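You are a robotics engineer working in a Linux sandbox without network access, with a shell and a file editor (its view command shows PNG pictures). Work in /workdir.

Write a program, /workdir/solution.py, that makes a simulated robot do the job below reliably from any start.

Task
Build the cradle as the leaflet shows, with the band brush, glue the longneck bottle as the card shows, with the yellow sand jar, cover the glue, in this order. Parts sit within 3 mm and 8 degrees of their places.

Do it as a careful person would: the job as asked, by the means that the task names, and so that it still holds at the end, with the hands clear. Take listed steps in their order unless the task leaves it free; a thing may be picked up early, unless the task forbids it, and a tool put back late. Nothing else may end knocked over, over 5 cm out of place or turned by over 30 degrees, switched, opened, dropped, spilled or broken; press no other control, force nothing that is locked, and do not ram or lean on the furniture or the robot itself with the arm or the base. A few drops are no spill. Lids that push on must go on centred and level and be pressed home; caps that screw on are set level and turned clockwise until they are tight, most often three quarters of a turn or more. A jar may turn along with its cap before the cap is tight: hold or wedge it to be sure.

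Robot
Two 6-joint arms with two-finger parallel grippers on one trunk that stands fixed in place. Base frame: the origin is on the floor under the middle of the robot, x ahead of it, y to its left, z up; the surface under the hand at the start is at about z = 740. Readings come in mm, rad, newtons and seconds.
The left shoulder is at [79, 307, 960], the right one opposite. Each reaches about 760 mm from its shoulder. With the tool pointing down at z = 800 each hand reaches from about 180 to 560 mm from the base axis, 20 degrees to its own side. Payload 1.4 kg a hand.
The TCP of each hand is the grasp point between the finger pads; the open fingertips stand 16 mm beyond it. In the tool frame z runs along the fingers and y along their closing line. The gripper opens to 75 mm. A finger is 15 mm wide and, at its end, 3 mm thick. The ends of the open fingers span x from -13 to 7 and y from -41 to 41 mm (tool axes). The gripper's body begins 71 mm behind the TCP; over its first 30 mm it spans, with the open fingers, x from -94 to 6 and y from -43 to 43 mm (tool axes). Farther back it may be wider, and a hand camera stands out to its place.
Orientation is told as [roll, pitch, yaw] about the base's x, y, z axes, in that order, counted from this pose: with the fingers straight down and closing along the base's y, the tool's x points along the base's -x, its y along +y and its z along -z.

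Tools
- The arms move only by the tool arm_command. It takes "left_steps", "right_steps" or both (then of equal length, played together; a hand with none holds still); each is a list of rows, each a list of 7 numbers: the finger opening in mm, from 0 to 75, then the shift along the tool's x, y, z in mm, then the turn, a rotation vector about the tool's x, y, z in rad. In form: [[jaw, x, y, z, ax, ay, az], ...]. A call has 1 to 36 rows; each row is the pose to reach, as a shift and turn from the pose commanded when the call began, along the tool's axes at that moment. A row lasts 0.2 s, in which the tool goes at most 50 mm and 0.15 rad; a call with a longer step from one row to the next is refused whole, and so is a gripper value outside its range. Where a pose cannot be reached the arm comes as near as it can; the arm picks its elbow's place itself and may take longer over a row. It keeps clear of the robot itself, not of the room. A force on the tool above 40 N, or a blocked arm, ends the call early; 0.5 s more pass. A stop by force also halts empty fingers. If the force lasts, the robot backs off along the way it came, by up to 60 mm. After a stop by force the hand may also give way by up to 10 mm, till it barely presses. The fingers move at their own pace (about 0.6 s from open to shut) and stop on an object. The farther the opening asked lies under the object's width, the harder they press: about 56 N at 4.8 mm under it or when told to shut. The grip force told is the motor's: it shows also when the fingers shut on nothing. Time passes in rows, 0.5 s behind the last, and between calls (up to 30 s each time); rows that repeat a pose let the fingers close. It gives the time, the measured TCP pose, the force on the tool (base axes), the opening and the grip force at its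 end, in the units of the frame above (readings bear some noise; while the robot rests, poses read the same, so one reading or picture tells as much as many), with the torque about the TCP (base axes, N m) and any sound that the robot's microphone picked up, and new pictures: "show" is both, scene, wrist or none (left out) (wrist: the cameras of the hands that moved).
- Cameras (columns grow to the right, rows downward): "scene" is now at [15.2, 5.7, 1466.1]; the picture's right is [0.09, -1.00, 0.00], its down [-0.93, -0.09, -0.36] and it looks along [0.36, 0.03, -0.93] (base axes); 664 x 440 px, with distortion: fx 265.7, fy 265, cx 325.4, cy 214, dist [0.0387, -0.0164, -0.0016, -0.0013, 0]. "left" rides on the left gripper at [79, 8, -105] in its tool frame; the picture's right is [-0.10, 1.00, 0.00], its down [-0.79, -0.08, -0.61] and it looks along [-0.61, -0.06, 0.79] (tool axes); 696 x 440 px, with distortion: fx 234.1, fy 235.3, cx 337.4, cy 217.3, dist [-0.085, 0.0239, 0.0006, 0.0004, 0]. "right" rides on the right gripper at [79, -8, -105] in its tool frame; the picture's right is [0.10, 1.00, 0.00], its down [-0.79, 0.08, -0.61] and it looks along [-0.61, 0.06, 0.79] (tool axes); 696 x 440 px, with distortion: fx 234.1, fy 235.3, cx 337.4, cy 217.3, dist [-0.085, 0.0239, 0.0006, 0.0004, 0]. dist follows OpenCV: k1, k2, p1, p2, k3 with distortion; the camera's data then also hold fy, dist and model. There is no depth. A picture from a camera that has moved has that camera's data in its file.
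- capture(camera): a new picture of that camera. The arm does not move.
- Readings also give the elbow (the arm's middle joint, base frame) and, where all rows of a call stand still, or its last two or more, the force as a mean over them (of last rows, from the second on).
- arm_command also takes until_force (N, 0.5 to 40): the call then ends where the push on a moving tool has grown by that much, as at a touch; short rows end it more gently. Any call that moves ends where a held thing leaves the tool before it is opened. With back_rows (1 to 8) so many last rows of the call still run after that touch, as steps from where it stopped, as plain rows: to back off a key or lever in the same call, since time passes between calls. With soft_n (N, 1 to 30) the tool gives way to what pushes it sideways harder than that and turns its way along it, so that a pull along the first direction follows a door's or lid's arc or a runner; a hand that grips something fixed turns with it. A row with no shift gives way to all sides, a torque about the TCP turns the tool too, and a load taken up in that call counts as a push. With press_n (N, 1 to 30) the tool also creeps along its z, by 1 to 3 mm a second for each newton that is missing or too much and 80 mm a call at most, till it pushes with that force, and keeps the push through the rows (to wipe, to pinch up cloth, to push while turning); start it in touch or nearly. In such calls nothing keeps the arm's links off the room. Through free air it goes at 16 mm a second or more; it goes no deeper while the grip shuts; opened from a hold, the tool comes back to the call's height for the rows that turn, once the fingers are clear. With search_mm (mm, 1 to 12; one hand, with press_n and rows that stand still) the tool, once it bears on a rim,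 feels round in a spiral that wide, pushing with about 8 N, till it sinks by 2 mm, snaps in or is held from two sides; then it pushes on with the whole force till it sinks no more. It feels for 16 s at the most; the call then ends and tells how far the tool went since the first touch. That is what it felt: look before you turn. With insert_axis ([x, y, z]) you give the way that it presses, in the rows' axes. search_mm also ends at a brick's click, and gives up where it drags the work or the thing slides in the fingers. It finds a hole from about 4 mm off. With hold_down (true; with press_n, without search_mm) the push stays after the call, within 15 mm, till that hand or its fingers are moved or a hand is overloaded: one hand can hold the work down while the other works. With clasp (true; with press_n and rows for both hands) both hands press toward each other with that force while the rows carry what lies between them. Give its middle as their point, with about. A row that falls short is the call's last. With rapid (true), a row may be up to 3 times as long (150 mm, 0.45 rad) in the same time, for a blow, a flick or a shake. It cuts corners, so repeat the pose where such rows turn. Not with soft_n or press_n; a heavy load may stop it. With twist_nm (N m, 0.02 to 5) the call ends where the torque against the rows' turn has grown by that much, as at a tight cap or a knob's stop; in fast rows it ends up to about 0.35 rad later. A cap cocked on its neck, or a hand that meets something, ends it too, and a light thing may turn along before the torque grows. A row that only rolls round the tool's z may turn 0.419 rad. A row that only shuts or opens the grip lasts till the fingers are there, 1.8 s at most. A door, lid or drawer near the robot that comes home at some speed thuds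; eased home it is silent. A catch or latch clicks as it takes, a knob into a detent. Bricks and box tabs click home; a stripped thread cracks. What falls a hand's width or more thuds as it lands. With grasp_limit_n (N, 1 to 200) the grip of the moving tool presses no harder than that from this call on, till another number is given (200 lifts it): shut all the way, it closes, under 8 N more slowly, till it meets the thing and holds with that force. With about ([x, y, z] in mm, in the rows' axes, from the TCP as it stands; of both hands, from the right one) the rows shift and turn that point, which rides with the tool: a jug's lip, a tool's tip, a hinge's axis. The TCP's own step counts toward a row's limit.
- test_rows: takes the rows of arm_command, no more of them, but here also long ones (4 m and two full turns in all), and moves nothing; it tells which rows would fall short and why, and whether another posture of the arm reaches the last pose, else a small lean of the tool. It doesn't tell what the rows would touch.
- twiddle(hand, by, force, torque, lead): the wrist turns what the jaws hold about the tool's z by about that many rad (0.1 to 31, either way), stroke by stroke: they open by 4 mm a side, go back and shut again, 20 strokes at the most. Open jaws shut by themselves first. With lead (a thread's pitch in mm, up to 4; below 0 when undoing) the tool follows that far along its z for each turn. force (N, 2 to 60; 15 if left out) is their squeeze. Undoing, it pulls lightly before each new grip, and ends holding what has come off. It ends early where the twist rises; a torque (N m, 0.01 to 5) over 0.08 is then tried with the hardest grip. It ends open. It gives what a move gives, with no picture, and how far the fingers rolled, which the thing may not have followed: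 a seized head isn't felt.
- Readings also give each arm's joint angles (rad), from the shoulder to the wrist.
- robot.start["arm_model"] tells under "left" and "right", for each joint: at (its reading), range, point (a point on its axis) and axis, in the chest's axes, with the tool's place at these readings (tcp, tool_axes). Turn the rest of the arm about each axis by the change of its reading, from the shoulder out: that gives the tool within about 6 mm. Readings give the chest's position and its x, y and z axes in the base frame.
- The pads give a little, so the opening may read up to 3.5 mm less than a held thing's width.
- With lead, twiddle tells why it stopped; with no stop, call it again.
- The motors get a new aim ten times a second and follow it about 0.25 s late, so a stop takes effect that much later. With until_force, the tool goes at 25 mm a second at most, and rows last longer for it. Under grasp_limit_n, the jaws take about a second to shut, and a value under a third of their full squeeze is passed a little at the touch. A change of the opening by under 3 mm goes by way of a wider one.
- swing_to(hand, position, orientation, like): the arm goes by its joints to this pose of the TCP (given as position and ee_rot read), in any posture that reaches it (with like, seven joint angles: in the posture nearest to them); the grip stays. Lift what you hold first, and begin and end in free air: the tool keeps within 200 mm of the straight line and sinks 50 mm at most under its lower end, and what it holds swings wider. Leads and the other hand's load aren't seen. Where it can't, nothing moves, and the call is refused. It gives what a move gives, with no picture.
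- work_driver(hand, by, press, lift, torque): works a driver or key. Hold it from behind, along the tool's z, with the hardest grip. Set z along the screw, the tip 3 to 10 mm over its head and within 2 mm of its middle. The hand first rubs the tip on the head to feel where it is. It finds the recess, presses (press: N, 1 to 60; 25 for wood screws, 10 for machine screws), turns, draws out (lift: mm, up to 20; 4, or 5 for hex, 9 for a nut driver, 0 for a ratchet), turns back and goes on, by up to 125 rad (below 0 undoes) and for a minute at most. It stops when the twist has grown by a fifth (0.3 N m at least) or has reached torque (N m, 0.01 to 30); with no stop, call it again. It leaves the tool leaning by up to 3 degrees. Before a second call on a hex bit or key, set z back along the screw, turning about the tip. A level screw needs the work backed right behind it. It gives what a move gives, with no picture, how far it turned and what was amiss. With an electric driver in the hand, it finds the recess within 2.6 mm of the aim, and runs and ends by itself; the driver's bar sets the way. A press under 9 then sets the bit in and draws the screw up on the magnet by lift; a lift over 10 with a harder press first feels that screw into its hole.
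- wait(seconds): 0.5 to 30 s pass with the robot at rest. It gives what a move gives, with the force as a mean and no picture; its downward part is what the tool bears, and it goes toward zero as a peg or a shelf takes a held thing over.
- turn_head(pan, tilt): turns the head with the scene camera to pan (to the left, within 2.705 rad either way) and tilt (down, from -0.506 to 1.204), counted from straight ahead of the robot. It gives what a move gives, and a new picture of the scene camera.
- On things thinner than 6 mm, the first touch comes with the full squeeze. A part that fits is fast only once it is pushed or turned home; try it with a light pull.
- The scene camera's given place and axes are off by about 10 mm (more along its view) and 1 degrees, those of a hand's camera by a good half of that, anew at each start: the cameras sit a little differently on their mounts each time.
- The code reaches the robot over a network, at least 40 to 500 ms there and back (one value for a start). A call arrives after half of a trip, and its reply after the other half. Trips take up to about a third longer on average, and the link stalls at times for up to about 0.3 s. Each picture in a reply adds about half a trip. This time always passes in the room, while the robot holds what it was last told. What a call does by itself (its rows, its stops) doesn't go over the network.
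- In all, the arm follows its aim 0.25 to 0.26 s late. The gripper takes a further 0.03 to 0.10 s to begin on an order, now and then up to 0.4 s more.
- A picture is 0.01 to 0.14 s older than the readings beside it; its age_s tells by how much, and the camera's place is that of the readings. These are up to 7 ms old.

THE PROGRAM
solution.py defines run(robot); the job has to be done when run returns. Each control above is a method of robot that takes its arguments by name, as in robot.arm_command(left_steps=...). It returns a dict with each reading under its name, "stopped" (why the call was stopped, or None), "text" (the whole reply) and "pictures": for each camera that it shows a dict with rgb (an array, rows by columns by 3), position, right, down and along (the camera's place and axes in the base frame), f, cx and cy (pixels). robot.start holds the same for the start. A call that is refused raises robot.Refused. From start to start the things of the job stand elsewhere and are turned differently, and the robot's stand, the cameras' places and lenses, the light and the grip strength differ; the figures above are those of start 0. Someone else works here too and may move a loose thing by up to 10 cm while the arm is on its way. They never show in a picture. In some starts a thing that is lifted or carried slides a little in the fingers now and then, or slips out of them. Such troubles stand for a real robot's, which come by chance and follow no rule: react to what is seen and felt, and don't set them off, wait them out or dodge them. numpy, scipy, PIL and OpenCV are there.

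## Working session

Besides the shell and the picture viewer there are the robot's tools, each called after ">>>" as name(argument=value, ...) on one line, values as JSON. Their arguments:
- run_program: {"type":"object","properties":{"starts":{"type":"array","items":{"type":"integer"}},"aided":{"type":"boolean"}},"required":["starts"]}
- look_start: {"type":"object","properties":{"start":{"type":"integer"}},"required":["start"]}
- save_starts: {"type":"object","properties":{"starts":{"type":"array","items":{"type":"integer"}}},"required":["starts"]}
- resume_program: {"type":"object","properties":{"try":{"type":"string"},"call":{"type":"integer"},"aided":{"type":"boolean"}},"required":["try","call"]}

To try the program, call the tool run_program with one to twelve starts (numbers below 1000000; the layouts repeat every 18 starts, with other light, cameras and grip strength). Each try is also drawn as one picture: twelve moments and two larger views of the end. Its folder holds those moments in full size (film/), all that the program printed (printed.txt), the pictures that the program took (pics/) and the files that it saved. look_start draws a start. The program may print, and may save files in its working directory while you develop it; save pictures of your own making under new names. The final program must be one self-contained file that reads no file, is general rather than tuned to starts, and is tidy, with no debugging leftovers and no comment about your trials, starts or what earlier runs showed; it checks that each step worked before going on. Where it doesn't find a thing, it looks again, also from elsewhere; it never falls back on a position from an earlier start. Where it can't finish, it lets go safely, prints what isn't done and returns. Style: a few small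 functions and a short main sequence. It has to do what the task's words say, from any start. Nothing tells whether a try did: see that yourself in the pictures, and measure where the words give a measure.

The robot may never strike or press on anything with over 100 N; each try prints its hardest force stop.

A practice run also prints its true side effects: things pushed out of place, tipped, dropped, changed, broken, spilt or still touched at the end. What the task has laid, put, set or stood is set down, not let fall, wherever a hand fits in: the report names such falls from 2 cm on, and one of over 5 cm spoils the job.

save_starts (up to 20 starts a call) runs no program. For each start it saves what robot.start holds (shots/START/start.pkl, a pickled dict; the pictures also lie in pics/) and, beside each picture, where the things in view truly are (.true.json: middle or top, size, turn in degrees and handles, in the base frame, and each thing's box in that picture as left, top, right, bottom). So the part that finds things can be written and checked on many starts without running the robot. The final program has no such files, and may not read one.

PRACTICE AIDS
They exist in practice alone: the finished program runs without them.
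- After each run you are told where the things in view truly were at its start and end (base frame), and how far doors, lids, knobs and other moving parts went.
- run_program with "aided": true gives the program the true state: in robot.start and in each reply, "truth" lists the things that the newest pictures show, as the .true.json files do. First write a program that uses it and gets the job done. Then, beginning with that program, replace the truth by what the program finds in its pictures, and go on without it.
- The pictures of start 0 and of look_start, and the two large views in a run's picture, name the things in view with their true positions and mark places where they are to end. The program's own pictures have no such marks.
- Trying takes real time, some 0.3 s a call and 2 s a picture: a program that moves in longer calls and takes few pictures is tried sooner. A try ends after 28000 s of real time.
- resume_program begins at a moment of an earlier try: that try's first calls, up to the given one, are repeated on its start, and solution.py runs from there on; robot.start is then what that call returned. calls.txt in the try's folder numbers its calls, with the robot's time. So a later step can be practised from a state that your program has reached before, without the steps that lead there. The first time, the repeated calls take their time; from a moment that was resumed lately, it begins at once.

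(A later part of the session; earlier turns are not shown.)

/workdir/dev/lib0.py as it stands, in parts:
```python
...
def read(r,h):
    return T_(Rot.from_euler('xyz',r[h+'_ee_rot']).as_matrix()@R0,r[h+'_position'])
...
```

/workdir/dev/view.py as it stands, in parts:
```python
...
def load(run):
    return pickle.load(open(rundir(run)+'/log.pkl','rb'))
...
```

```bash
cd /workdir; cat src/i_build.py src/k_main.py; cat dev/debug.py dev/asm.py dev/build.sh
```

```text
# ---------------------------------------------------------------- building the cradle

ROLLER_WAY = [shift(z=27), shift(-4, 0, 27) @ ry(6), shift(-4, 0, 19) @ ry(6), shift(1, 0, 19) @ ry(6), shift(1, 0, 15), shift(z=15)]
BOTTLE_WAY = [shift(4, 0, 22), shift(4, 0, 8), shift(2, 0, 6)]
BOTTLE_SEAT = shift(-128.6, 0, 53)
CRANK_SEAT = shift(213.3)
CRANK_PLACE = BOTTLE_SEAT @ CRANK_SEAT


def cradle_parts(bench):
    """The leaflet's steps 2 to 6: each part, its seat in the bed, and how it goes in."""
    return [(bench.cheeks[0], shift(-117.6, 0, -10), sink, (0, 34.5, 0)),
            (bench.cheeks[1], shift(-24.6, 0, -10), sink, (0, 34.5, 0)),
            (bench.rollers[1], shift(-71.1, -24, 19.7), lay, ROLLER_WAY),
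            (bench.rollers[0], shift(-71.1, 24, 19.7), lay, ROLLER_WAY),
            (bench.pan, shift(42.1, 0, -10), sink, (31, 52, 0)),
            (bench.stop, shift(-136.6, 0, -10), sink, (0, 15.5, 0)),
            (bench.fork, shift(89.1, 0, -10), sink, (0, 23.7, 0)),
            (bench.guard, shift(42.1, 62.1, -10) @ rz(90), sink, (0, 37, 0)),
            (bench.bottle, BOTTLE_SEAT, lay, BOTTLE_WAY)]


def on_table(bed):
    return shift(*bed.place[:2], TABLE + 16) @ rz(heading(bed.pose[:, 0]))


def bed_way(arm, goal):
    """Poses of the held bed from where it is to the goal, as low over the table as the other things allow."""
    bed, space = arm.held, Space(arm)
    start, rim = np.r_[bed.place[:2], heading(bed.pose[:, 0])], BED.points[BED.points[:, 2] < -1]
    turns = wrapped(heading(goal[:, 0]) - start[2])
    for attempt in range(900):
        lift = (4, 20, 36)[attempt // 300]
        corners = np.linspace(start, np.r_[goal[:2, 3], start[2] + turns - attempt % 2 * np.copysign(360, turns)], 5)
        corners[1:-1] += (RANDOM.normal(size=3) + 0.5 * RANDOM.normal(size=(3, 3))) * (40, 20, 15) * min(1, attempt % 300 / 40)
        poses = [shift(x, y, TABLE + 16 + lift) @ rz(yaw) for x, y, yaw in resample(corners, range(5), np.linspace(0, 4, 41))]
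        if all(arm.solve(pose @ inv(bed.local)) is not None and space.distances(apply(pose, rim)).min() > min(lift - 1, 8)
               for pose in poses[2:]):
            print('   bed way', attempt)  # DEBUG
            return poses
    raise NoWay("no room to turn the bed")


def bed_stage(bench):
    """The pose nearest to its site that the bed can be brought to in one grip."""
    bed, free = bench.bed, Space(bench.left, [bench.bed, bench.fixtures])
    turns = wrapped(heading(bed.pose[:, 0]) - heading(bench.site[:, 0]))
    goals = [(0, bench.site)] + [(10 + 10 * abs(share - 0.5) + np.hypot(x, y) / 20, shift(x, y) @ bench.site @ rz(share * turns))
                                 for share in np.arange(0.2, 0.85, 0.1) for x in (-30, 0, 30) for y in (-30, 0, 30)]

    def strain(goal):
        return min(cheapest(*gripping(arm, bed, bed.grips, placing(arm, bed, goal[None], 4), 4))[0] for arm in bench.arms)

    return easiest([goal for goal in goals if room_at(bench, free, bed, goal[1]) > 3], strain, "turn the bed")


def move_bed(bench, goal):
    bed = bench.bed
    arm = fetch(bed, [goal], *bench.arms, lift=4)
    try:
        arm.slide(*[pose @ inv(bed.local) for pose in bed_way(arm, goal)], pace=0.5)
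    finally:
        arm.press(on_table(bed) @ inv(bed.local), (0, 0, 0), -4 * UP)
        bed.assume(None, on_table(bed), spread(4, 0.05, 0.02, 2))
        bed.lost = True
        let_go(arm)
    if not arm.look().fit(bed):
        raise lose(bed)
    bed.lost = False


def sink(arm, bed, seat, half):
    """Sets the held part's foot, of this half size, into its slot: one corner first, then along to the slot's end, then down."""
    thing = arm.held
    camera, grip = apply(inv(thing.pose), [arm.camera.place, arm.tool.place])
    way = np.sign(np.where(abs(grip) > 25, -grip, camera) * half)
    corner, axes = way * half, (bed.pose @ seat)[:3, :3]
    slopes = way * 5 / (2 * np.array(half) - 5) / DEG
    tilt = shift(*corner) @ rx(-slopes[1]) @ ry(slopes[0]) @ shift(*-corner)

    def goal(height, inset=0, tilt=tilt):
        return bed.pose @ seat @ shift(*(height * UP - inset * way)) @ tilt @ inv(thing.local)

    def press(pose, force, point, height):
        for shake in (None, 4 * axes[:, 0]):
            arm.press(pose, apply(thing.local, (0, 0, 0)), axes @ force, shake)
            print('   press', height, apply(inv(bed.pose @ seat) @ thing.pose, point) - point, rel(bed.pose @ seat, thing.pose))  # DEBUG
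            if apply(inv(bed.pose @ seat) @ thing.pose, point)[2] < height:
                break

    arm.slide(goal(17, 5))
    measure(arm, bed)
    arm.trim(goal(14, 5), apply(thing.local, corner))
    print('   trim', rel(goal(14, 5) @ thing.local, thing.pose))  # DEBUG
    press(goal(4, 5), -1.5 * UP, corner, 7)
    press(goal(3, -1), 1.5 * (way - UP), -corner, 8.5)
    press(goal(0, 0, np.eye(4)), 0.5 * way - 2.5 * UP, np.zeros(3), 2)


def lay(arm, bed, seat, way):
    """Lays the held round thing into its bearings, by way of these offsets along the bed's axes."""
    thing, middle = arm.held, seat[:3, 3]

    def goal(offset=np.eye(4)):
        return bed.pose @ shift(*middle) @ offset @ shift(*-middle) @ seat @ inv(thing.local)

    arm.slide(goal(way[0]))
    measure(arm, bed)
    arm.trim(goal(way[0]))
    arm.slide(*map(goal, way[1:]), pace=0.06)
    arm.trim(goal(way[-1]))
    print('   trim', rel(goal(way[-1]) @ thing.local, thing.pose))  # DEBUG
    arm.slide(goal(), pace=0.06)
    if (inv(bed.pose) @ thing.pose)[2, 3] > middle[2] + 3:
        arm.press(goal(), (0, 0, 0), -1.5 * UP)
    print('   down', rel(goal() @ thing.local, thing.pose))  # DEBUG


def sits(thing, seat, within):
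    """Whether the thing is this close to its seat, in any of its twin poses."""
    ends = thing.solid.points * ((1, 0, 0) if len(thing.twins) > 2 else 1)
    return norm(apply(thing.pose, ends) - apply(seat, ends), axis=1).mean() < within


def set_part(bench, thing, seat, put, how):
    """Puts a part into its seat in the bed and checks that it sits."""
    bed, lift = bench.bed, 55 if thing is bench.bottle else 38
    glance(bench)
    seats = seat @ thing.twins
    arm = fetch(thing, bed.pose @ seats, *bench.arms, lift=lift)
    seat = bring(arm, bed, seats, shift(4, 0, lift))
    measure(arm, bed)
    put(arm, bed, seat, how)
    if not sits(thing, bed.pose @ seat, 6):
        raise Trouble(f"the {thing.name} did not go home")
    release(arm, bed)
    pictures = [arm.other.look(), arm.look()]
    refit(bed, pictures, spread(3, 0.1, 0.1, 1))
    thing.assume(bed, seat, spread(0.5, 0.3, 1, 0.5))
    if not (refit(thing, pictures, spread(3, 5, 4, 3), bed) and sits(thing, bed.pose @ seat, 3)):
        raise lose(thing)
    print('   sits', rel(bed.pose @ seat, thing.pose))  # DEBUG


def clicked(reply):
    return any(sound in str(reply.get("heard")) for sound in ("snap", "click"))


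def press_crank(arm, bottle, seat):
    """Pushes the held crank into the bottle, which the other hand holds against it; tells if it clicked."""
    crank, holder, axis = arm.held, arm.other, bottle.pose[:3, 0]
    tip = crank.local[:3, 3]

    def goal(out):
        return bottle.pose @ shift(out) @ seat @ inv(crank.local)

    arm.slide(goal(17), pace=0.06)
    arm.trim(goal(17), tip, axis, 0.5)
    print('   trim', rel(bottle.pose @ seat, crank.pose))  # DEBUG
    arm.slide(goal(4), pace=0.05)
    print('   in', rel(bottle.pose @ seat, crank.pose), tr('crank', 'longn'))  # DEBUG
    if (inv(bottle.pose @ seat) @ crank.pose)[0, 3] > 10:
        return False
    home, hold = arm.straight(goal(0), goal(0))[-1:] * 3, [holder.angles] * 3
    for force in np.arange(2, 15, 1.5):
        reply = arm.send(arm.steps(home, (tip, -force * axis)), holder.steps(hold, ((0, 0, 0), (force + 1) * axis - 3 * UP)))
        print('   push', force, rel(bottle.pose @ seat, crank.pose), tr('crank', 'longn', 'stop'))  # DEBUG
        if clicked(reply):
            break
    return clicked(arm.send(arm.steps(home), holder.steps(hold))) or clicked(reply)


def set_crank(bench):
    bed, bottle, crank = bench.bed, bench.bottle, bench.crank
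    if bottle.parent is crank:
        return
    glance(bench)
    seats = CRANK_SEAT @ ROLLED
    arm = fetch(crank, bottle.pose @ seats, bench.left)
    seat = bring(arm, bottle, seats, shift(35))
    measure(arm, bed)
    arm.slide(bottle.pose @ shift(24) @ seat @ inv(crank.local))
    measure(arm, bed)
    grasp(arm.other, bottle, [grip for x in (95, 70, 50) for grip in grips(shift(x), 60, [0], (-15, -25), ALL_ROUND)])
    for _ in range(3):
        measure(arm, bottle)
        if press_crank(arm, bottle, seat):
            break
        arm.slide(bottle.pose @ shift(24) @ seat @ inv(crank.local))
    else:
        raise Trouble("the crank did not click")
    crank.assume(bed, CRANK_PLACE @ rx(roll_of(inv(bed.pose) @ crank.pose)), (2, 0.4, 0.4, 0.2, 0.005, 0.005))
    bottle.assume(crank, inv(CRANK_SEAT), spread(0.5, 0.3, 0.2, 0.2))
    let_go(arm)
    let_go(arm.other)


# ---------------------------------------------------------------- the job

def choose_site(bench):
    """Where the cradle has room and both hands can work at it, and the loose things that are in the way there."""
    model = copy.deepcopy(bench, {id(bench.robot): bench.robot})
    left, bed, crank, loose = model.left, model.bed, model.crank, (bench.sand_jar, bench.crank, bench.pan)
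    for part, seat, *_ in (*cradle_parts(model), (crank, CRANK_PLACE), (model.sand_jar, NOWHERE)):
        part.parent, part.local = bed, seat
    free = Space(bench.left, [bench.bed, bench.fixtures, *loose])

    def in_the_way(site):
        return [thing for thing in loose if (abs(apply(inv(site) @ thing.pose, thing.solid.points)) < (168, 90, 99)).all(1).any()
                or thing is bench.sand_jar and max(norm(thing.place - pose[:3, 3]) for pose in (site, bench.bed.pose)) < 195]

    def strain(site):
        bed.local = site
        cost = Space(left, [crank], 26).strain(*crank_sweep(bed))
        if cost < np.inf:
            left.sweep = list(map(left.solve, crank_sweep(bed)))
            cost += placing(left, crank, crank.pose @ shift(35) @ ROLLED, 0)(crank.grips[0])
            cost += min(cheapest(*pour_ways(model, grip.pose))[0] for grip in model.sand_jar.grips[1:3])
        print('     try', site[:2, 3], round(heading(site[:, 0])), round(cost, 1))  # DEBUG
        return max(1, cost - 6)

    sites = [shift(x, y, TABLE + 16) @ rz(yaw) for x in range(300, 451, 10) for y in range(-180, 141, 10) for yaw in range(38, 71, 4)]
    site = easiest([(30 / min(room, 30) + norm(site[:3, 3] - bench.bed.place) / 60 + 5 * len(in_the_way(site)), site)
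                    for site in sites if (room := room_at(bench, free, bench.bed, site)) > 5], strain, "place the bed")
    print('   site', site[:2, 3], heading(site[:, 0]), room_at(bench, free, bench.bed, site), [t.name for t in in_the_way(site)])  # DEBUG
    return site, in_the_way(site)


def set_bed(bench):
    """Turns the bed so that the crank will face the left hand, in stages if one grip will not do."""
    empty_hands(bench)
    glance(bench)
    bench.site, in_the_way = choose_site(bench)
    for thing in in_the_way:
        put_aside(bench, fetch(thing, thing.pose @ thing.twins, *bench.arms[thing is bench.sand_jar:]))
        find(bench, thing)
        park(*bench.arms)
    for _ in range(3):
        move_bed(bench, bed_stage(bench))
        park(*bench.arms)
        if misfit(bench.bed, bench.bed.pose, bench.site) < 12:
            return
    raise Trouble("the bed has not come to its site")


def finish(bench):
    """Leaves the bottle against its stop, the jar in its place and the hands clear."""
    hold_knob(bench, creep=0.5)
    leave_knob(bench)
    see_crank(bench)
    if not sits(bench.bottle, bench.bed.pose @ BOTTLE_SEAT, 2.5):
        raise Trouble("the bottle does not sit in its place")
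    park(bench.left)
    if bench.right.held:
        put_down(bench.right, bench.fixtures, bench.jar_home @ bench.sand_jar.twins)
    park(bench.right)


def get_clear(bench):
    """Draws both hands back from their work, and sees what they still hold."""
    for arm in sorted(bench.arms, key=lambda arm: bool(arm.held)):
        thing, haven, arm.haven = arm.held, arm.haven, None
        away = haven is not None and norm(arm.tool.place - haven[:3, 3]) > 8
        arm.rest(3)
        if thing and arm.opening < 1.2:
            thing.assume(None, shift(*thing.place[:2], TABLE) @ thing.rests[0], thing.slack)
            thing.lost, arm.held = True, None
        if arm.held:
            arm.slide(haven if away else arm.tool.pose)
            refit(thing, [arm.look()], 4 * SLIDE, arm.tool)
            thing.lost = False
        elif away:
            let_go(arm)
        arm.regain()
    park(*[arm for arm in bench.arms if not arm.held])


def empty_hands(bench):
    for arm in bench.arms:
        if arm.held:
            put_aside(bench, arm)
        park(arm)


def persist(bench, step, *arguments):
    """Does a step; after a trouble it gets clear, finds what is lost and tries again.  Tells if the step worked."""
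    for attempt in range(6):
        try:
            if attempt > 0:
                get_clear(bench)
            if attempt == 3:
                empty_hands(bench)
            for thing in bench.room.frames:
                if getattr(thing, "lost", False) and step is not empty_hands:
                    find(bench, thing)
            step(bench, *arguments)
            return True
        except (Trouble, bench.robot.Refused) as trouble:
            print("Trouble:", trouble)
            troubled(bench)  # DEBUG
    return False


def job(bench):
    return [("find the things", survey),
            ("lay out the bed", set_bed),
            *[(f"set the {part[0].name}", set_part, *part) for part in cradle_parts(bench)],
            ("press the crank in", set_crank),
            ("glue the band", glue_band),
            ("cover the glue with sand", pour_sand),
            ("clear up", finish)]


def run(robot):
    bench = Bench(robot)
    steps = job(bench)
    while steps and persist(bench, *steps[0][1:]):
        steps.pop(0)
    if steps:
        persist(bench, get_clear)
        persist(bench, empty_hands)
        print("Not done:", ", ".join(step[0] for step in steps))

# ======================================================= DEBUG
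import pickle, os, time, sys, traceback
np.set_printoptions(suppress=True, linewidth=200, precision=2)
FITS={}; LOG=[]; NFIT=[0]; TRUTH={}
NAMES={'bed':'cradle bed','cheek':'roller cheek','roller':'rubber roller','end stop':'end stop','fork':'neck fork','pan':'catch pan','guard':'sand guard','bottle':'longneck bottle','crank':'crank cork','brush':'band brush','sand jar':'yellow sand jar','glue jar':'glue jar','parts tray':'cradle parts tray','bottle tray':'bottle and brush tray'}
CENTRE={'bed':(0,0,-8),'cheek':(0,0,21),'roller':(0,0,0),'end stop':(0,0,43),'fork':(0,0,34.5),'pan':(0,0,11),'guard':(0,0,48),'bottle':(114,0,0),'crank':(37,12,0),'brush':(0,0,0),'sand jar':(0,0,39),'glue jar':(0,0,47),'parts tray':(0,0,21),'bottle tray':(0,0,21)}
class Spy:
    def __init__(s,robot): s._r=robot; s.start=robot.start; s.Refused=robot.Refused; s.n=0; s.t=robot.start.get('time_s',0); s.keep(robot.start,'start',{}); globals()['SPY']=s
    def keep(s,r,name,k):
        s.t=r.get('time_s',s.t)
        if r.get('truth'): TRUTH['now']=r['truth']
        LOG.append(dict({a:b for a,b in r.items() if a!='pictures'},call=name,args=k,n=s.n))
        extra={a:b for a,b in r.items() if not a.startswith(('left_','right_','chest','head','left joints','right joints')) and a not in('time_s','text','pictures','truth') and b}
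        if extra and name!='start': print(f'   [{s.n} t={s.t:.0f}]',name,extra)
    def __getattr__(s,name):
        f=getattr(s._r,name)
        def g(**k):
            s.n+=1; r=f(**k); s.keep(r,name,k); return r
        return g
def truth_error(thing):
    if thing.name not in NAMES: return ''
    c=apply(thing.pose,CENTRE[thing.name]); T=[np.array(t['centre'])-c for t in TRUTH.get('now',[]) if t['name']==NAMES[thing.name]]
    return min(T,key=norm).round(1) if T else ''
def draw(pic,name,label=''):
    s=2; im=cv2.resize(np.ascontiguousarray(pic.rgb[:,:,::-1]),None,fx=s,fy=s,interpolation=cv2.INTER_CUBIC)
    if getattr(pic,'last',None):
        for p,g,c in zip(*pic.last[:3]): cv2.circle(im,tuple(np.int32(((p+.5)*s-.5)*8)),7,(0,255,0) if c>.3 and abs(g)<1 else (255,0,255),-1,cv2.LINE_AA,3)
    if pic.camera.name=='camera': im=np.ascontiguousarray(im[::-1,::-1])
    cv2.imwrite(name,im,[cv2.IMWRITE_JPEG_QUALITY,88])
_fit=Picture.fit
def fit(self,*things,**k):
    t=time.process_time(); self.last=None; rel=inv(self.camera.pose)@things[0].pose
    r=_fit(self,*things,**k); NFIT[0]+=1
    d=to_step(inv(rel)@inv(self.camera.pose)@things[0].pose); d[3:]/=DEG
    print(f'  fit{NFIT[0]} [{SPY.n} t={SPY.t:.0f}]','+'.join(t.name for t in things[:2]),len(things),f'{self.last[3]:.2f}' if self.last else None,'' if r else 'FAIL','moved',d.round(1),'truth',truth_error(things[0]))
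    FITS[NFIT[0]]=dict(call=SPY.n,cam=getattr(self,'who',None),camera=self.camera.pose,poses=[(f.name,f.pose) for f in self.room.frames if isinstance(f,Thing)])
    draw(self,f'fit{NFIT[0]:03d}.jpg'); return r
Picture.fit=fit
_send=Arm.send
def send(self,aims,beside=None,**k):
    m0=self.motors.copy(); r=_send(self,aims,beside,**k)
    LOG[-1].update(hand=self.name,aims=np.array(aims),before=m0,motors=self.motors.copy(),wanted=getattr(self,'wanted',None),sense=getattr(self,'sense',None),held=self.held and self.held.name,tool=self.tool.pose,caller=[f.name for f in traceback.extract_stack()[-6:-1]])
    return r
Arm.send=send
def rel(a,b):
    d=to_step(inv(a)@b); d[3:]/=DEG; return d.round(2)
def checkpoint(b,name):
    F=b.room.frames
    st=dict(cov=b.room.covariance,frames=[(f.name,f.local,F.index(f.parent) if f.parent else None,getattr(f,'lost',False)) for f in F],arms=[dict({k:getattr(a,k) for k in('aim','jaw','friction','haven','sweep')},readings=a.joints.readings,held=F.index(a.held) if a.held else None) for a in (b.left,b.right)],extra={k:v for k,v in b.__dict__.items() if isinstance(v,(np.ndarray,float,int)) or k in("glued","sanded")})
    pickle.dump(st,open(f'ck_{name}.pkl','wb'))
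def restore(b,path):
    st=pickle.load(open(path,'rb')); F=b.room.frames; b.room.covariance=st['cov']; b.__dict__.update(st['extra'])
    b.fixtures.solid += block(-200, 2000, b.table_corners[1, 1], 2000, 0, 2000).unmarked()
    for f,(n,l,p,lost) in zip(F,st['frames']): assert f.name==n; f.local=l; f.parent=None if p is None else F[p]; f.lost=lost
    for a,s in zip((b.left,b.right),st['arms']): a.joints.readings=s.pop('readings'); h=s.pop('held'); a.held=None if h is None else F[h]; a.__dict__.update(s)
_run=globals().get('run')
def run(robot):
    so=sys.stdout
    if not globals().get('FAKE'): sys.stdout=open('out.txt','w',buffering=1)
    try: (globals().get('experiment') or _run)(Spy(robot))
    except Exception: traceback.print_exc(file=sys.stdout)
    finally: pickle.dump(FITS,open('fits.pkl','wb')); pickle.dump(LOG,open('log.pkl','wb')); print('END calls',SPY.n,'t',SPY.t,'cpu',round(time.process_time())); sys.stdout=so
def tr(*names): return [(t['name'][:9],t['centre'],t.get('yaw')) for t in TRUTH['now'] if any(n in t['name'] for n in names)]
def snap(arm,name):
    p=arm.look(); cv2.imwrite(name+'.png',p.rgb[::-1,::-1,::-1]); return p
_look=Arm.look
def look(self): p=_look(self); p.who=(self.name,SPY.n); return p
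Arm.look=look
def truth_in_bed(b):
    T={t['name']:t for t in TRUTH.get('now',[])}; o=[]
    for n in ('longneck bottle','crank cork'):
        if n in T and 'cradle bed' in T: B=T['cradle bed']; o.append(((np.array(T[n]['centre'])-(*B['centre'][:2],809))@b.bed.pose[:3,:3]).round(1))
    return o
def view(b,y,r,d):
    R=b.right; bed=b.bed; R.jaw=20; sp=Space(R,opening=20)
    views=[(abs(dd-d)/20+abs(rr-r)/15+abs(wrapped(yy-y))/30,bed.pose@shift(44,0,53)@rz(yy)@ry(rr-90)@shift(z=dd)@ry(a)@DOWN@shift(*-EYE)) for yy in range(0,360,15) for rr in (30,40,50,60,70,80) for dd in (120,140,160,180,210) for a in (10,22)]
    travel(R,easiest(views,sp.strain,'see')); print('eye',apply(inv(bed.pose),R.camera.place))

def troubled(b):
    print('   at',[f'{f.name}:{f.lineno}' for f in traceback.extract_tb(sys.exc_info()[2])[1:]],'call',SPY.n)
_persist=persist
def persist(b,step,*a):
    globals()['B']=b; print('=====',step.__name__,a[0].name if a else '',f'[{SPY.n} t={SPY.t:.0f}] cpu',round(time.process_time()))
    if not globals().get('FAKE'): checkpoint(b,str(SPY.n))
    return _persist(b,step,*a)
_job0=job
def job(b): return _job0(b)[:-3]+[('park',empty_hands)]
#!/bin/bash
# build.sh            -> final program ; build.sh debug [experiment.py] -> with the harness
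cd /workdir
if [ -z "$1" ]; then for f in src/*.py; do cat $f; echo; done | grep -v '# DEBUG' > solution.py
else (for f in src/*.py; do cat $f; echo; done; cat dev/debug.py $2) > solution.py; fi
python3 -c "exec(open('solution.py').read())" && wc -l solution.py
```

```bash
cd /workdir; cat src/j_glue.py; cat dev/lib.py dev/sum.py dev/tail.sh dev/sub.py
```

```text
# ---------------------------------------------------------------- turning the bottle

STROKE = 52


def at_knob(bed, crank_place, lean=8):
    return bed.pose @ shift(*apply(crank_place, (65, 27.2, 0))) @ rx(-lean) @ ry(25) @ DOWN


def crank_sweep(bed):
    """Poses that span what the hand goes through as it turns the crank."""
    return [at_knob(bed, CRANK_PLACE @ rx(roll), lean) for roll in (0, 90, 180, 270) for lean in (8, 8 + STROKE)]


def see_crank(bench):
    picture = bench.left.look()
    picture.fit(bench.bed, bench.fork, bench.pan)
    if not refit(bench.crank, [picture], np.array([3, 1, 1, 0.4, 0.01, 0.01])):
        raise Trouble("the crank is not where it was")
    print('   crank', rel(CRANK_PLACE, bench.crank.local), truth_in_bed(bench))  # DEBUG


def follow_knob(bench):
    """Places the crank by the hand that holds its knob."""
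    place = inv(bench.bed.pose) @ bench.left.tool.pose @ inv(bench.knob_grip)
    bench.crank.assume(bench.bed, shift(place[0, 3], 0, CRANK_PLACE[2, 3]) @ rx(roll_of(place)), (1, 0.4, 0.4, 0.08, 0.005, 0.005))
    print('   follow', rel(CRANK_PLACE, place))  # DEBUG
    return place[0, 3] - CRANK_PLACE[0, 3]


def hold_knob(bench, creep=2.0):
    """Pinches the crank's knob with the hand rolled back for a stroke, and pushes back a bottle that has crept."""
    arm, bed, crank = bench.left, bench.bed, bench.crank
    if arm.jaw > 0:
        arm.jaw = 32
        travel(arm, at_knob(bed, crank.local) @ shift(z=-35))
        see_crank(bench)
    arm.grip(26)
    arm.slide(at_knob(bed, crank.local), pace=0.6)
    see_crank(bench)
    arm.trim(at_knob(bed, crank.local), loose=arm.tool.pose[:3, 2], within=0.9)
    arm.grip(0, grasp_limit_n=15)
    if abs(arm.opening - 13) > 3:
        raise Trouble("missed the crank's knob")
    bench.knob_grip = inv(crank.pose) @ arm.tool.pose
    if follow_knob(bench) > creep:
        home = bed.pose @ CRANK_PLACE @ rx(roll_of(crank.local)) @ bench.knob_grip
        for force in (1, 2, 3, 4):
            arm.press(home, (0, 0, 0), -force * bed.pose[:3, 0])
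            if follow_knob(bench) < 0.3:
                break
        arm.follow([arm.angles])


def leave_knob(bench):
    if bench.left.jaw == 0:
        let_go(bench.left, 35)


def cranking(bench, start, angle, rows):
    """The way that rolls the hand which holds the knob about the bottle's axis."""
    poses = [bench.bed.pose @ CRANK_PLACE @ rx(roll) @ bench.knob_grip for roll in start - np.linspace(0, angle, rows + 1)[1:]]
    return np.array([bench.left.straight(pose, pose)[-1] for pose in poses])


def turn_bottle(bench):
    bench.left.follow(cranking(bench, roll_of(bench.crank.local), STROKE, 12), 0.5)
    follow_knob(bench)


def widest_gap(rolls):
    rolls = np.sort(np.mod(rolls, 360))
    return np.diff(rolls, append=rolls[0] + 360).max() if len(rolls) else 360


# ---------------------------------------------------------------- glue and sand

TIP = np.array([-91.5, 0, 0])
WHITE_LINE, BLUE_BAND = 153, 184.7
BAND_MIDDLE = (WHITE_LINE + BLUE_BAND) / 2
LINE = WHITE_LINE + 4, BLUE_BAND - 4
PORTIONS, LAST_TILT = 8, 130


def neck_top(bench, along):
    """The top of the bottle's neck at this length, in the bed's axes."""
    radius = np.interp(along, (152, 162, 184.7), (18, 17, 15.2))
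    return apply(inv(bench.bed.pose) @ bench.bottle.pose, (along, 0, 0)) + radius * UP


def standing(yaw, lean):
    """The pose of the brush with its tip on the origin."""
    return rz(yaw) @ ry(lean - 90) @ shift(*-TIP)


def is_wet(picture, brush):
    """Whether the dark bristles are pale with glue."""
    share = picture.colour_share("pale", apply(brush.pose, np.linspace((-87, 0, 0), (-77, 0, 0), 12)))
    print('   bristles', share)  # DEBUG
    return share > 0.4


def dip(arm, jar):
    brush, space = arm.held, Space(arm, [jar])

    def at(yaw, back, height, lean):
        return shift(*jar.place) @ rz(yaw) @ shift(-back, 0, height) @ standing(0, lean) @ inv(brush.local)

    yaw = easiest([(0, yaw) for yaw in ALL_ROUND], lambda yaw: space.strain(at(yaw, 25, 120, 30), at(yaw, 5, 52, 15)), "dip the brush")
    travel(arm, at(yaw, 25, 120, 30))
    picture = arm.look()
    if not refit(jar, [picture], spread(5, 0.1, 0.1, 0)):
        raise lose(jar)
    arm.slide(at(yaw, 0, 110, 15), at(yaw, 5, 52, 15))
    arm.slide(at(yaw, 0, 110, 15), at(yaw, 25, 120, 30))


def zigzag(bench, stance):
    """Draws the brush to and fro along the top of the band through one stroke of the crank, and learns how it drags."""
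    arm, bed, brush, roll = bench.right, bench.bed, bench.brush, roll_of(bench.crank.local)

    def at(along, height=1):
        return bed.pose @ shift(*neck_top(bench, along) + height * UP) @ stance @ inv(brush.local)

    stops = [LINE[1] - 4, *LINE, *LINE]
    arm.slide(at(stops[0], 8), at(stops[0]), pace=0.15)
    for step, (start, end) in enumerate(zip(stops, stops[1:])):
        way, push = paced(arm.straight(at(start), at(start)) + arm.straight(at(start), at(end)), 0.08), bench.pushes[step % 2]
        crank_way = cranking(bench, roll - step * STROKE / 4, STROKE / 4, len(way))
        if arm.send(arm.steps(way, (apply(brush.local, TIP), bed.pose[:3, :3] @ push)), bench.left.steps(crank_way))["stopped"]:
            raise Trouble("a stroke of the brush was stopped")
        follow_knob(bench)
        miss = neck_top(bench, end) - apply(inv(bed.pose) @ brush.pose, TIP)
        push[:2] = np.clip(push[:2] + (0.12, 0.02) * np.clip(miss[:2], -4, 4), (-2, -0.6), (2, 0.6))
        print('   stroke', end, -miss.round(1), push.round(2))  # DEBUG
        bench.glued.append(roll_of(bench.crank.local))
    arm.slide(at(stops[0], 8))


def glue_part(bench):
    """Dips the brush and glues as much of the band as one dip is good for."""
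    bed, brush, top = bench.bed, bench.brush, shift(*neck_top(bench, BAND_MIDDLE))
    seats = [top @ standing(yaw, lean) for yaw in range(-50, -19, 10) for lean in (15, 22)]
    arm = fetch(brush, bed.pose @ seats, bench.right)
    dip(arm, bench.glue_jar)
    stance = inv(top) @ bring(arm, bed, seats, shift(z=22))
    if not is_wet(measure(arm, bed), brush):
        raise Trouble("the brush took no glue")
    for _ in range(2):
        hold_knob(bench)
        zigzag(bench, stance)
    leave_knob(bench)


def glue_band(bench):
    """Glues the band all round, and lays the brush back on its rests."""
    arm, brush, tray = bench.right, bench.brush, bench.bottle_tray
    glance(bench)
    rests = BRUSH_REST @ brush.twins
    bench.left.sweep = [bench.left.straight(pose, pose)[0] for pose in crank_sweep(bench.bed)]
    if brush.parent not in (tray, arm.tool):
        put_down(fetch(brush, tray.pose @ rests, arm), tray, rests)
    while widest_gap(bench.glued) > 21:
        if len(bench.glued) > 80:
            raise Trouble("the bottle does not turn")
        glue_part(bench)
    if arm.held:
        put_down(arm, tray, rests)


def pouring(bench, way, tilt):
    """The pose of the sand jar that is tipped over the neck; `way` is the direction of the stream and the side of the lip."""
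    lip = neck_top(bench, BAND_MIDDLE - 3) + (22 + 85 * max(0, np.cos((tilt - 10) * DEG))) * UP
    return bench.bed.pose @ shift(*lip) @ rz(way[0]) @ shift(-7) @ ry(tilt) @ shift(-21.5, 0, -77.3) @ rz(way[1])


def pour_ways(bench, grip):
    """The options of pouring with the jar in this grip, and their strain."""
    space, ways = Space(bench.right, [bench.sand_jar], 46), itertools.product((-120, -105, -90, 90, 105, 120), ALL_ROUND)
    options = [(cost + abs(way[0] - 90) / 40, way) for way in ways if (cost := slant(pouring(bench, way, 90) @ grip)) < 3]
    return options, lambda way: space.strain(*[pouring(bench, way, tilt) @ grip for tilt in (LAST_TILT, 100, 60, 25)])


def sand_in_pan(picture, pan):
    """The share of the pan's visible floor that is yellow."""
    floor, eye = apply(pan.pose, np.mgrid[-27:28:2, -48:49:2, 2:3].reshape(3, -1).T), picture.camera.place
    return picture.colour_share("yellow", floor[~hidden(floor - eye, pan.room.triangles(but=(pan, pan.parent)) - eye)])


def pick_jar(bench):
    jar = bench.sand_jar
    park(bench.left)
    costs = {round(grip.pose[2, 2], 2): cheapest(*pour_ways(bench, grip.pose))[0] for grip in jar.grips[:3]}
    print('   costs', costs)  # DEBUG
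    grasp(bench.right, jar, jar.grips, lambda grip: costs[round(grip.pose[2, 2], 2)] - grip.cost, 60)
    bench.jar_home = jar.pose
    take(bench.right, jar, 60)


def pour_sand(bench):
    """Tips the jar over the band again and again, a little further each time, and turns the bottle on in between."""
    arm, jar = bench.right, bench.sand_jar
    if arm.held is not jar:
        pick_jar(bench)
    way = easiest(*pour_ways(bench, inv(jar.local)), "pour the sand")
    print('   way', way)  # DEBUG

    def at(tilt):
        return pouring(bench, way, tilt) @ inv(jar.local)

    def has_run():
        picture = arm.look()
        picture.fit(*bench.bed.with_load())
        if not refit(jar, [picture], SLIDE, arm.tool):
            raise Trouble("the sand jar is not seen in the hand")
        print('   sand', bench.tilt, sand_in_pan(picture, bench.pan), rel(np.eye(4), jar.local))  # DEBUG
        return sand_in_pan(picture, bench.pan) > 0.17

    travel(arm, at(25), 0.5)
    hold_knob(bench)
    has_run()
    while len(bench.sanded) < PORTIONS:
        bench.tilt += (LAST_TILT - bench.tilt) / (PORTIONS - len(bench.sanded)) if bench.sanded else 2
        if bench.tilt > LAST_TILT + 1:
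            raise Trouble("no sand comes out of the jar")
        arm.slide(*map(at, np.linspace(25, bench.tilt, 10)), pace=0.4)
        arm.rest(3)
        arm.slide(*map(at, np.linspace(bench.tilt, 25, 10)), pace=0.6)
        if has_run():
            bench.sanded.append(roll_of(bench.crank.local))
            turn_bottle(bench)
            hold_knob(bench)
import sys; sys.path.insert(0,'/workdir/dev')
from view import *
import json
exec(''.join(open(f).read()+'\n' for f in sorted(glob.glob('/workdir/src/*.py'))))
np.set_printoptions(suppress=True,precision=1,linewidth=200)
def fitpic(r,i,s=1,crop=None): return prep(cv2.imread(f'{rundir(r)}/fit{i:03d}.jpg')[:,:,::-1],s/2,False,crop and [2*c for c in crop],i)
def snappic(r,n,s=1,crop=None): return prep(cv2.imread(f'{rundir(r)}/{n}.png')[:,:,::-1],s,False,crop,n)
def rawpic(r,n,cam):
    calls=[x['n'] for x in load(r) if x['args'].get('show') or x['call'] in('turn_head','capture')]
    nums=sorted({int(os.path.basename(f).split('_')[0]) for f in glob.glob(rundir(r)+'/pics/*.png')})
    n=nums[len(nums)-len(calls)+calls.index(n)]
    d=json.load(open(f'{rundir(r)}/pics/{n:03d}_{cam}.json')); d['rgb']=cv2.imread(f'{rundir(r)}/pics/{n:03d}_{cam}.png')[:,:,::-1]; return d

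def fitdata(r,i):
    F=pickle.load(open(rundir(r)+'/fits.pkl','rb'))[i]; d=rawpic(r,F['cam'][1],F['cam'][0]); return F,d,dict(F['poses'])
def unwrap(r,i,s=3):
    "rows: crank roll at which this line is on top (0..360), columns: length 140..195"
    F,d,P=fitdata(r,i); xs=np.arange(140,195,1/s); th=np.arange(0,360,1.)*DEG; X,T=np.meshgrid(xs,th); R=np.interp(X,(142,152,162,184.7,208),(20.7,18,17,15.2,13.2))
    N=np.stack([0*T,np.sin(T),np.cos(T)],-1); V=inv(F['camera'])@P['bottle']; Q=apply(V,N*R[...,None]+X[...,None]*[1,0,0]); c=-(unit(Q)*(N@V[:3,:3].T)).sum(2)
    uv=proj(d,Q).astype(np.float32); return cv2.remap(np.ascontiguousarray(d['rgb'][:,:,::-1]),uv[...,0],uv[...,1],cv2.INTER_CUBIC),c
def coat(r,L):
    U=[unwrap(r,i) for i in L]; k=np.argmax([c.mean(1) for _,c in U],0); im=np.array([U[j][0][n]*(U[j][1][n].mean()>.3) for n,j in enumerate(k)],np.uint8)
    for t in range(0,360,30): cv2.putText(im,str(t),(0,t+8),0,.3,(0,255,255))
    return im
import re
def lines(r): return open(rundir(r)+'/out.txt').read().split('\n')
def bestfit(r,name,k=0):
    "fit number of the best candidate before the k-th spot line of this thing"
    L=lines(r); i=[n for n,l in enumerate(L) if l.startswith('   spot '+name)][k]; c=[]
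    for j in range(i-1,0,-1):
        if not L[j].startswith(('   agreement','  fit')): break
        if L[j].startswith('   agreement'): c.append((float(L[j].split(name)[1].split()[0]),int(re.match(r'  fit(\d+)',L[j-1])[1]),L[j]))
    print(r,max(c)); return max(c)[1]
def around(r,i,name,half=70,s=2,raw=False):
    F,d,P=fitdata(r,i); c={'glue jar':(0,0,50),'crank':(37,12,0),'bottle':(200,0,0),'cheek':(0,0,15)}.get(name,(0,0,10))
    Q=[apply(inv(F['camera'])@p,c) for n,p in F['poses'] if n==name]; u,v=np.array(d['rgb'].shape[1::-1])-proj(d,min(Q,key=norm))
    u=int(np.clip(u,half,696-half)); v=int(np.clip(v,half,440-half)); crop=[u-half,v-half,u+half,v+half]
    return prep(d['rgb'],s,True,crop,i) if raw else fitpic(r,i,s,crop)
import sys,glob,re,itertools
for d in sorted(glob.glob(f'/workdir/runs/{int(sys.argv[1]):03d}_*')):
    if len(sys.argv)>2 and d.split('start')[1] not in sys.argv[2:]: continue
    L=open(d+'/out.txt').read().split('\n'); out=[]; step=''
    for i,l in enumerate(L):
        if l.startswith('====='): step=' '.join(l[6:].split('[')[0].replace('set_part','').split())+'@'+l.split('[')[1].split()[0]+':'
        if l.startswith('Trouble'):
            at=re.findall(r"'(\w+):",L[i+1]); at=[a for a in at if a not in('easiest','follow','slide','choose','straight','route')]
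            out.append((step,re.sub(r'; the commanded.*|found |the |is | it should be','',l[9:])+'<'+'/'.join(at[-2:]))); step=''
        if 'Error' in l or l.startswith('DROP'): out.append((step,l[:80])); step=''
    s=''
    for (st,t),g in itertools.groupby(out):
        n=len(list(g)); s+=f" {'| '+st if st else ';'} {t}{f' x{n}' if n>1 else ''}"
    print(d.split('start')[1],'FAIL' if any(l.startswith('Not done') for l in L) else 'ok',re.sub(r'END calls |\.\d+','',L[-2]),s)
#!/bin/bash
# tail.sh run start pattern|N : compact log
f=$(ls -d /workdir/runs/$(printf %03d $1)_start$2)/out.txt
if [[ $3 =~ ^[0-9]+$ ]]; then grep -v '^ *[~^]\|^  File\|^Traceback\|^    [a-z]\|easiest' $f | tail -n $3; else sed -n "/$3/,${4:-\$}p" $f | grep -v '^ *[~^]\|^  File\|^Traceback\|^    [a-z]\|easiest'; fi | sed 's/  */ /g; s/\[ /[/g; s/\.0\b//g; s/\. / /g; s/-0\b\([^.]\)/0\1/g; s/ t=[0-9]*//; s/ moved//; s/truth/T/; s/np.float64//g' | cut -c1-230
def sub(f,a,b):
    f='/workdir/'+f; s=open(f).read(); assert s.count(a)==1,(f,a,s.count(a)); open(f,'w').write(s.replace(a,b))
def between(f,a,b,new):
    f='/workdir/'+f; s=open(f).read(); i=s.index(a); j=s.index(b,i) if b else len(s); open(f,'w').write(s[:i]+new+s[j:])
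```

```bash
cd /workdir; python3 dev/sum.py 30; nproc; free -g | head -2; cat dev/view.py | head -70
```

```text
126 FAIL 183 t 514 cpu 151  | set_bed@29: no room to turn bed<move_bed/bed_way ; no room to turn bed<move_bed/bed_way ; bed not where<fetch/grasp ; no room to turn bed<move_bed/bed_way x3
128 FAIL 204 t 485 cpu 83  | cheek@50: cheek did not go home<set_part ; right arm fell short<face/travel ; cheek did not go home<set_part x4
129 FAIL 634 t 1176 cpu 185  | pan@163: pan not where<fetch/grasp | set_crank@326: crank did not click<set_crank ; crank did not click<set_crank x2 ; no way to put crank down<put_aside/put_down ; crank did not click<set_crank x2 | empty_hands@604: no way to put crank down<put_aside/put_down ; no way to put crank down<put_aside/put_down x5
130 FAIL 211 t 484 cpu 87  | roller@104: right arm fell short<face/travel | pan@179: no way to pick pan up<set_part/fetch ; no way to pick pan up<set_part/fetch x5
133 FAIL 196 t 430 cpu 85  | pan@164: no way to pick pan up<set_part/fetch ; no way to pick pan up<set_part/fetch x5
134 FAIL 137 t 379 cpu 89  | cheek@107: no way to pick cheek up<set_part/fetch ; no way to pick cheek up<set_part/fetch x5
135 FAIL 873 t 1875 cpu 204  | cheek@64: cheek not where<fetch/grasp | pan@193: pan did not go home<set_part ; pan did not go home<set_part x2 | set_crank@434: crank did not click<set_crank ; crank did not click<set_crank x2 ; no way to put crank down<put_aside/put_down ; crank did not click<set_crank ; it no way there; nothing moved<call/_answer | get_clear@826: right arm fell short<get_clear/let_go | empty_hands@843: no way to put crank down<put_aside/put_down ; no way to put crank down<put_aside/put_down x5
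136 FAIL 560 t 1545 cpu 488  | survey@0: glue jar not to be found<survey/find ; crank not to be found<survey/find | roller@288: stopped in row 10 (left hand): held thing left tool<bring/travel ; roller not where<set_part | set_crank@528: no way to pick crank up<set_crank/fetch ; no way to pick crank up<set_crank/fetch x5
137 FAIL 429 t 937 cpu 128  | set_bed@27: a place out of right arm's reach<move_bed/let_go ; a place out of right arm's reach<get_clear/let_go | roller@135: roller did not go home<set_part | pan@220: stopped in row 1 (left hand): held thing left tool<bring/travel | set_crank@397: no way to pick crank up<set_crank/fetch ; no way to pick crank up<set_crank/fetch x5
138 FAIL 238 t 515 cpu 96  | pan@206: no way to pick pan up<set_part/fetch ; no way to pick pan up<set_part/fetch x5
141 FAIL 242 t 527 cpu 110  | pan@210: no way to pick pan up<set_part/fetch ; no way to pick pan up<set_part/fetch x5
142 FAIL 228 t 524 cpu 90  | roller@133: right arm fell short<face/travel ; right arm fell short<face/travel x2 ; no way to put roller down<put_aside/put_down ; right arm fell short<face/travel x2 | empty_hands@198: no way to put roller down<put_aside/put_down ; no way to put roller down<put_aside/put_down x5
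2
               total        used        free      shared  buff/cache   available
Mem:               3           0           2           0           0           3
import pickle, numpy as np, cv2, sys, glob
import os
if os.path.exists("/workdir/tmp/v.png"): os.remove("/workdir/tmp/v.png")
def rundir(run):
    a=str(run).split(":"); return sorted(glob.glob(f"/workdir/runs/{int(a[0]):03d}_*"+("t"+a[1] if len(a)>1 else "")))[0]
def load(run):
    return pickle.load(open(rundir(run)+'/log.pkl','rb'))
def pics(run):
    return [(c,p,r) for r in load(run) for c,p in r.get('pictures',{}).items()]
def sheet(ims,cols,path='/workdir/tmp/v.png'):
    h=max(i.shape[0] for i in ims); w=max(i.shape[1] for i in ims)
    rows=-(-len(ims)//cols); out=np.zeros((rows*h,cols*w,3),np.uint8)
    for k,i in enumerate(ims): out[k//cols*h:k//cols*h+i.shape[0],k%cols*w:k%cols*w+i.shape[1]]=i
    cv2.imwrite(path,out)
def prep(rgb,s=1,flip=True,crop=None,label=None):
    im=rgb[:,:,::-1]
    if flip: im=im[::-1,::-1]
    if crop: im=im[crop[1]:crop[3],crop[0]:crop[2]]
    im=cv2.resize(np.ascontiguousarray(im),None,fx=s,fy=s,interpolation=cv2.INTER_CUBIC if s>1 else cv2.INTER_AREA)
    if label is not None: cv2.putText(im,str(label),(5,20),0,.7,(0,255,255),2)
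    return im
if __name__=='__main__':
    P=pics(sys.argv[1]); idx=eval(sys.argv[2]); s=float(sys.argv[3]); cols=int(sys.argv[4]); crop=eval(sys.argv[5]) if len(sys.argv)>5 else None
    print(len(P))
    sheet([prep(P[i][1]['rgb'],s,P[i][0]!='scene',crop,i) for i in idx],cols)
COL=[(255,0,0),(0,150,0),(0,0,255),(0,160,200),(200,0,200),(160,160,0),(0,0,0)]
def plot(series,title='',w=420,h=280,line=True):
    im=np.full((h,w,3),255,np.uint8)
    X=np.concatenate([np.asarray(s[0],float) for s in series]); Y=np.concatenate([np.asarray(s[1],float) for s in series])
    x0,x1,y0,y1=np.nanmin(X),np.nanmax(X)+1e-9,np.nanmin(Y),np.nanmax(Y)+1e-9
    f=lambda x,y:(int(45+(x-x0)/(x1-x0)*(w-55)),int(h-20-(y-y0)/(y1-y0)*(h-40)))
    for t in np.linspace(0,1,5):
        x=x0+t*(x1-x0); y=y0+t*(y1-y0)
        cv2.line(im,f(x,y0),f(x,y1),(225,)*3); cv2.line(im,f(x0,y),f(x1,y),(225,)*3)
        cv2.putText(im,f'{x:.4g}',(f(x,y0)[0]-20,h-5),0,.35,(0,0,0)); cv2.putText(im,f'{y:.4g}',(0,f(x0,y)[1]+3),0,.35,(0,0,0))
    for k,(xs,ys) in enumerate(series):
        P=[f(x,y) for x,y in zip(xs,ys) if np.isfinite(y)]
        for p in P: cv2.circle(im,p,2,COL[k%7],-1)
        if line: cv2.polylines(im,[np.array(P)],False,COL[k%7],1,cv2.LINE_AA)
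    cv2.putText(im,title,(50,14),0,.45,(0,0,0))
    return im
def Kof(p): return np.array([[p['f'],0,p['cx']],[0,p['fy'],p['cy']],[0,0,1]])
def camT(p):
    T=np.eye(4); u,_,v=np.linalg.svd(np.c_[p['right'],p['down'],p['along']]); T[:3,:3]=u@v; T[:3,3]=p['position']; return T
def proj(p,X):
    x,y=X[...,0]/X[...,2],X[...,1]/X[...,2]; k1,k2,p1,p2,_=p['dist']; r=x*x+y*y; g=1+k1*r+k2*r*r
    return np.stack([p['f']*(x*g+2*p1*x*y+p2*(r+2*x*x))+p['cx'],p['fy']*(y*g+p1*(r+2*y*y)+2*p2*x*y)+p['cy']],-1)
def rect(p,T,xr,yr,s=6,grid=10,gamma=1):
    "T: plane frame in camera; returns ortho picture"
    xs=np.arange(xr[0],xr[1],1/s); ys=np.arange(yr[1],yr[0],-1/s); X,Y=np.meshgrid(xs,ys)
    uv=proj(p,X[...,None]*T[:3,0]+Y[...,None]*T[:3,1]+T[:3,3]).astype(np.float32)
    im=cv2.remap(np.ascontiguousarray(p['rgb'][:,:,::-1]),uv[...,0],uv[...,1],cv2.INTER_CUBIC)
    im=((im/255.)**gamma*255).astype(np.uint8)
    if not grid: return im
    ov=im.copy()
    for x in range(int(np.ceil(xr[0]/grid))*grid,int(xr[1]),grid):
        u=int(round((x-xr[0])*s)); cv2.line(ov,(u,0),(u,len(ys)),(255,255,0)); cv2.putText(ov,str(x),(u+1,10),0,.35,(0,255,255)); cv2.putText(im,str(x),(u+1,10),0,.35,(0,255,255))
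    for y in range(int(np.ceil(yr[0]/grid))*grid,int(yr[1]),grid):
        v=int(round((yr[1]-y)*s)); cv2.line(ov,(0,v),(len(xs),v),(255,255,0)); cv2.putText(ov,str(y),(0,v-2),0,.35,(0,255,255)); cv2.putText(im,str(y),(0,v-2),0,.35,(0,255,255))
    return cv2.addWeighted(im,.7,ov,.3,0)
```

```bash
cd /workdir; cat > tmp/q.py <<'E'
exec(open('dev/lib.py').read())
np.set_printoptions(precision=2)
for r in ('30:128','30:130','30:142'):
    L=load(r); k=0
    for x in L:
        if x.get('wanted') is not None and 'follow' in x['caller'] and abs(x['wanted']-x['motors']).max()>0.1:
            k+=1
            if k>3: break
            print(r,x['n'],x['hand'],x['caller'][-4:],len(x['aims']))
            print('  before',x['before'],'\n  wanted',x['wanted'],'\n  motors',x['motors'])
            print('  ',[l for l in x['text'].split('\n') if not l.startswith(('left_','right_','chest','head','time'))])
E
python3 tmp/q.py
```

```text
30:128 85 right ['bring', 'face', 'travel', 'follow'] 21
  before [-0.64  0.04  0.23 -0.29 -0.02  0.68] 
  wanted [ 1.04 -0.99  0.72 -0.36 -0.2  -0.24] 
  motors [ 0.64 -0.93  0.75 -0.14 -0.52 -0.03]
   []
30:130 118 right ['bring', 'face', 'travel', 'follow'] 13
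  before [-0.69  0.02  0.24 -0.3   0.02  0.62] 
  wanted [-0.45 -1.08  0.98 -0.41  0.81  0.89] 
  motors [-0.47 -0.97  0.91 -0.4   0.77  0.89]
   []
30:142 149 right ['bring', 'face', 'travel', 'follow'] 14
  before [-0.66  0.03  0.24 -0.26  0.01  0.6 ] 
  wanted [ 0.3  -1.18  1.01 -0.56  0.58  0.48] 
  motors [ 0.1  -0.94  0.86 -0.51  0.49  0.49]
   []
30:142 158 right ['bring', 'face', 'travel', 'follow'] 14
  before [-0.66  0.03  0.23 -0.25  0.    0.6 ] 
  wanted [ 0.25 -1.17  1.   -0.54  0.61  0.52] 
  motors [ 0.07 -0.94  0.85 -0.49  0.53  0.54]
   []
30:142 167 right ['bring', 'face', 'travel', 'follow'] 14
  before [-0.66  0.03  0.23 -0.26  0.    0.6 ] 
  wanted [ 0.25 -1.17  1.   -0.54  0.61  0.52] 
  motors [ 0.07 -0.94  0.85 -0.49  0.53  0.53]
   []
```

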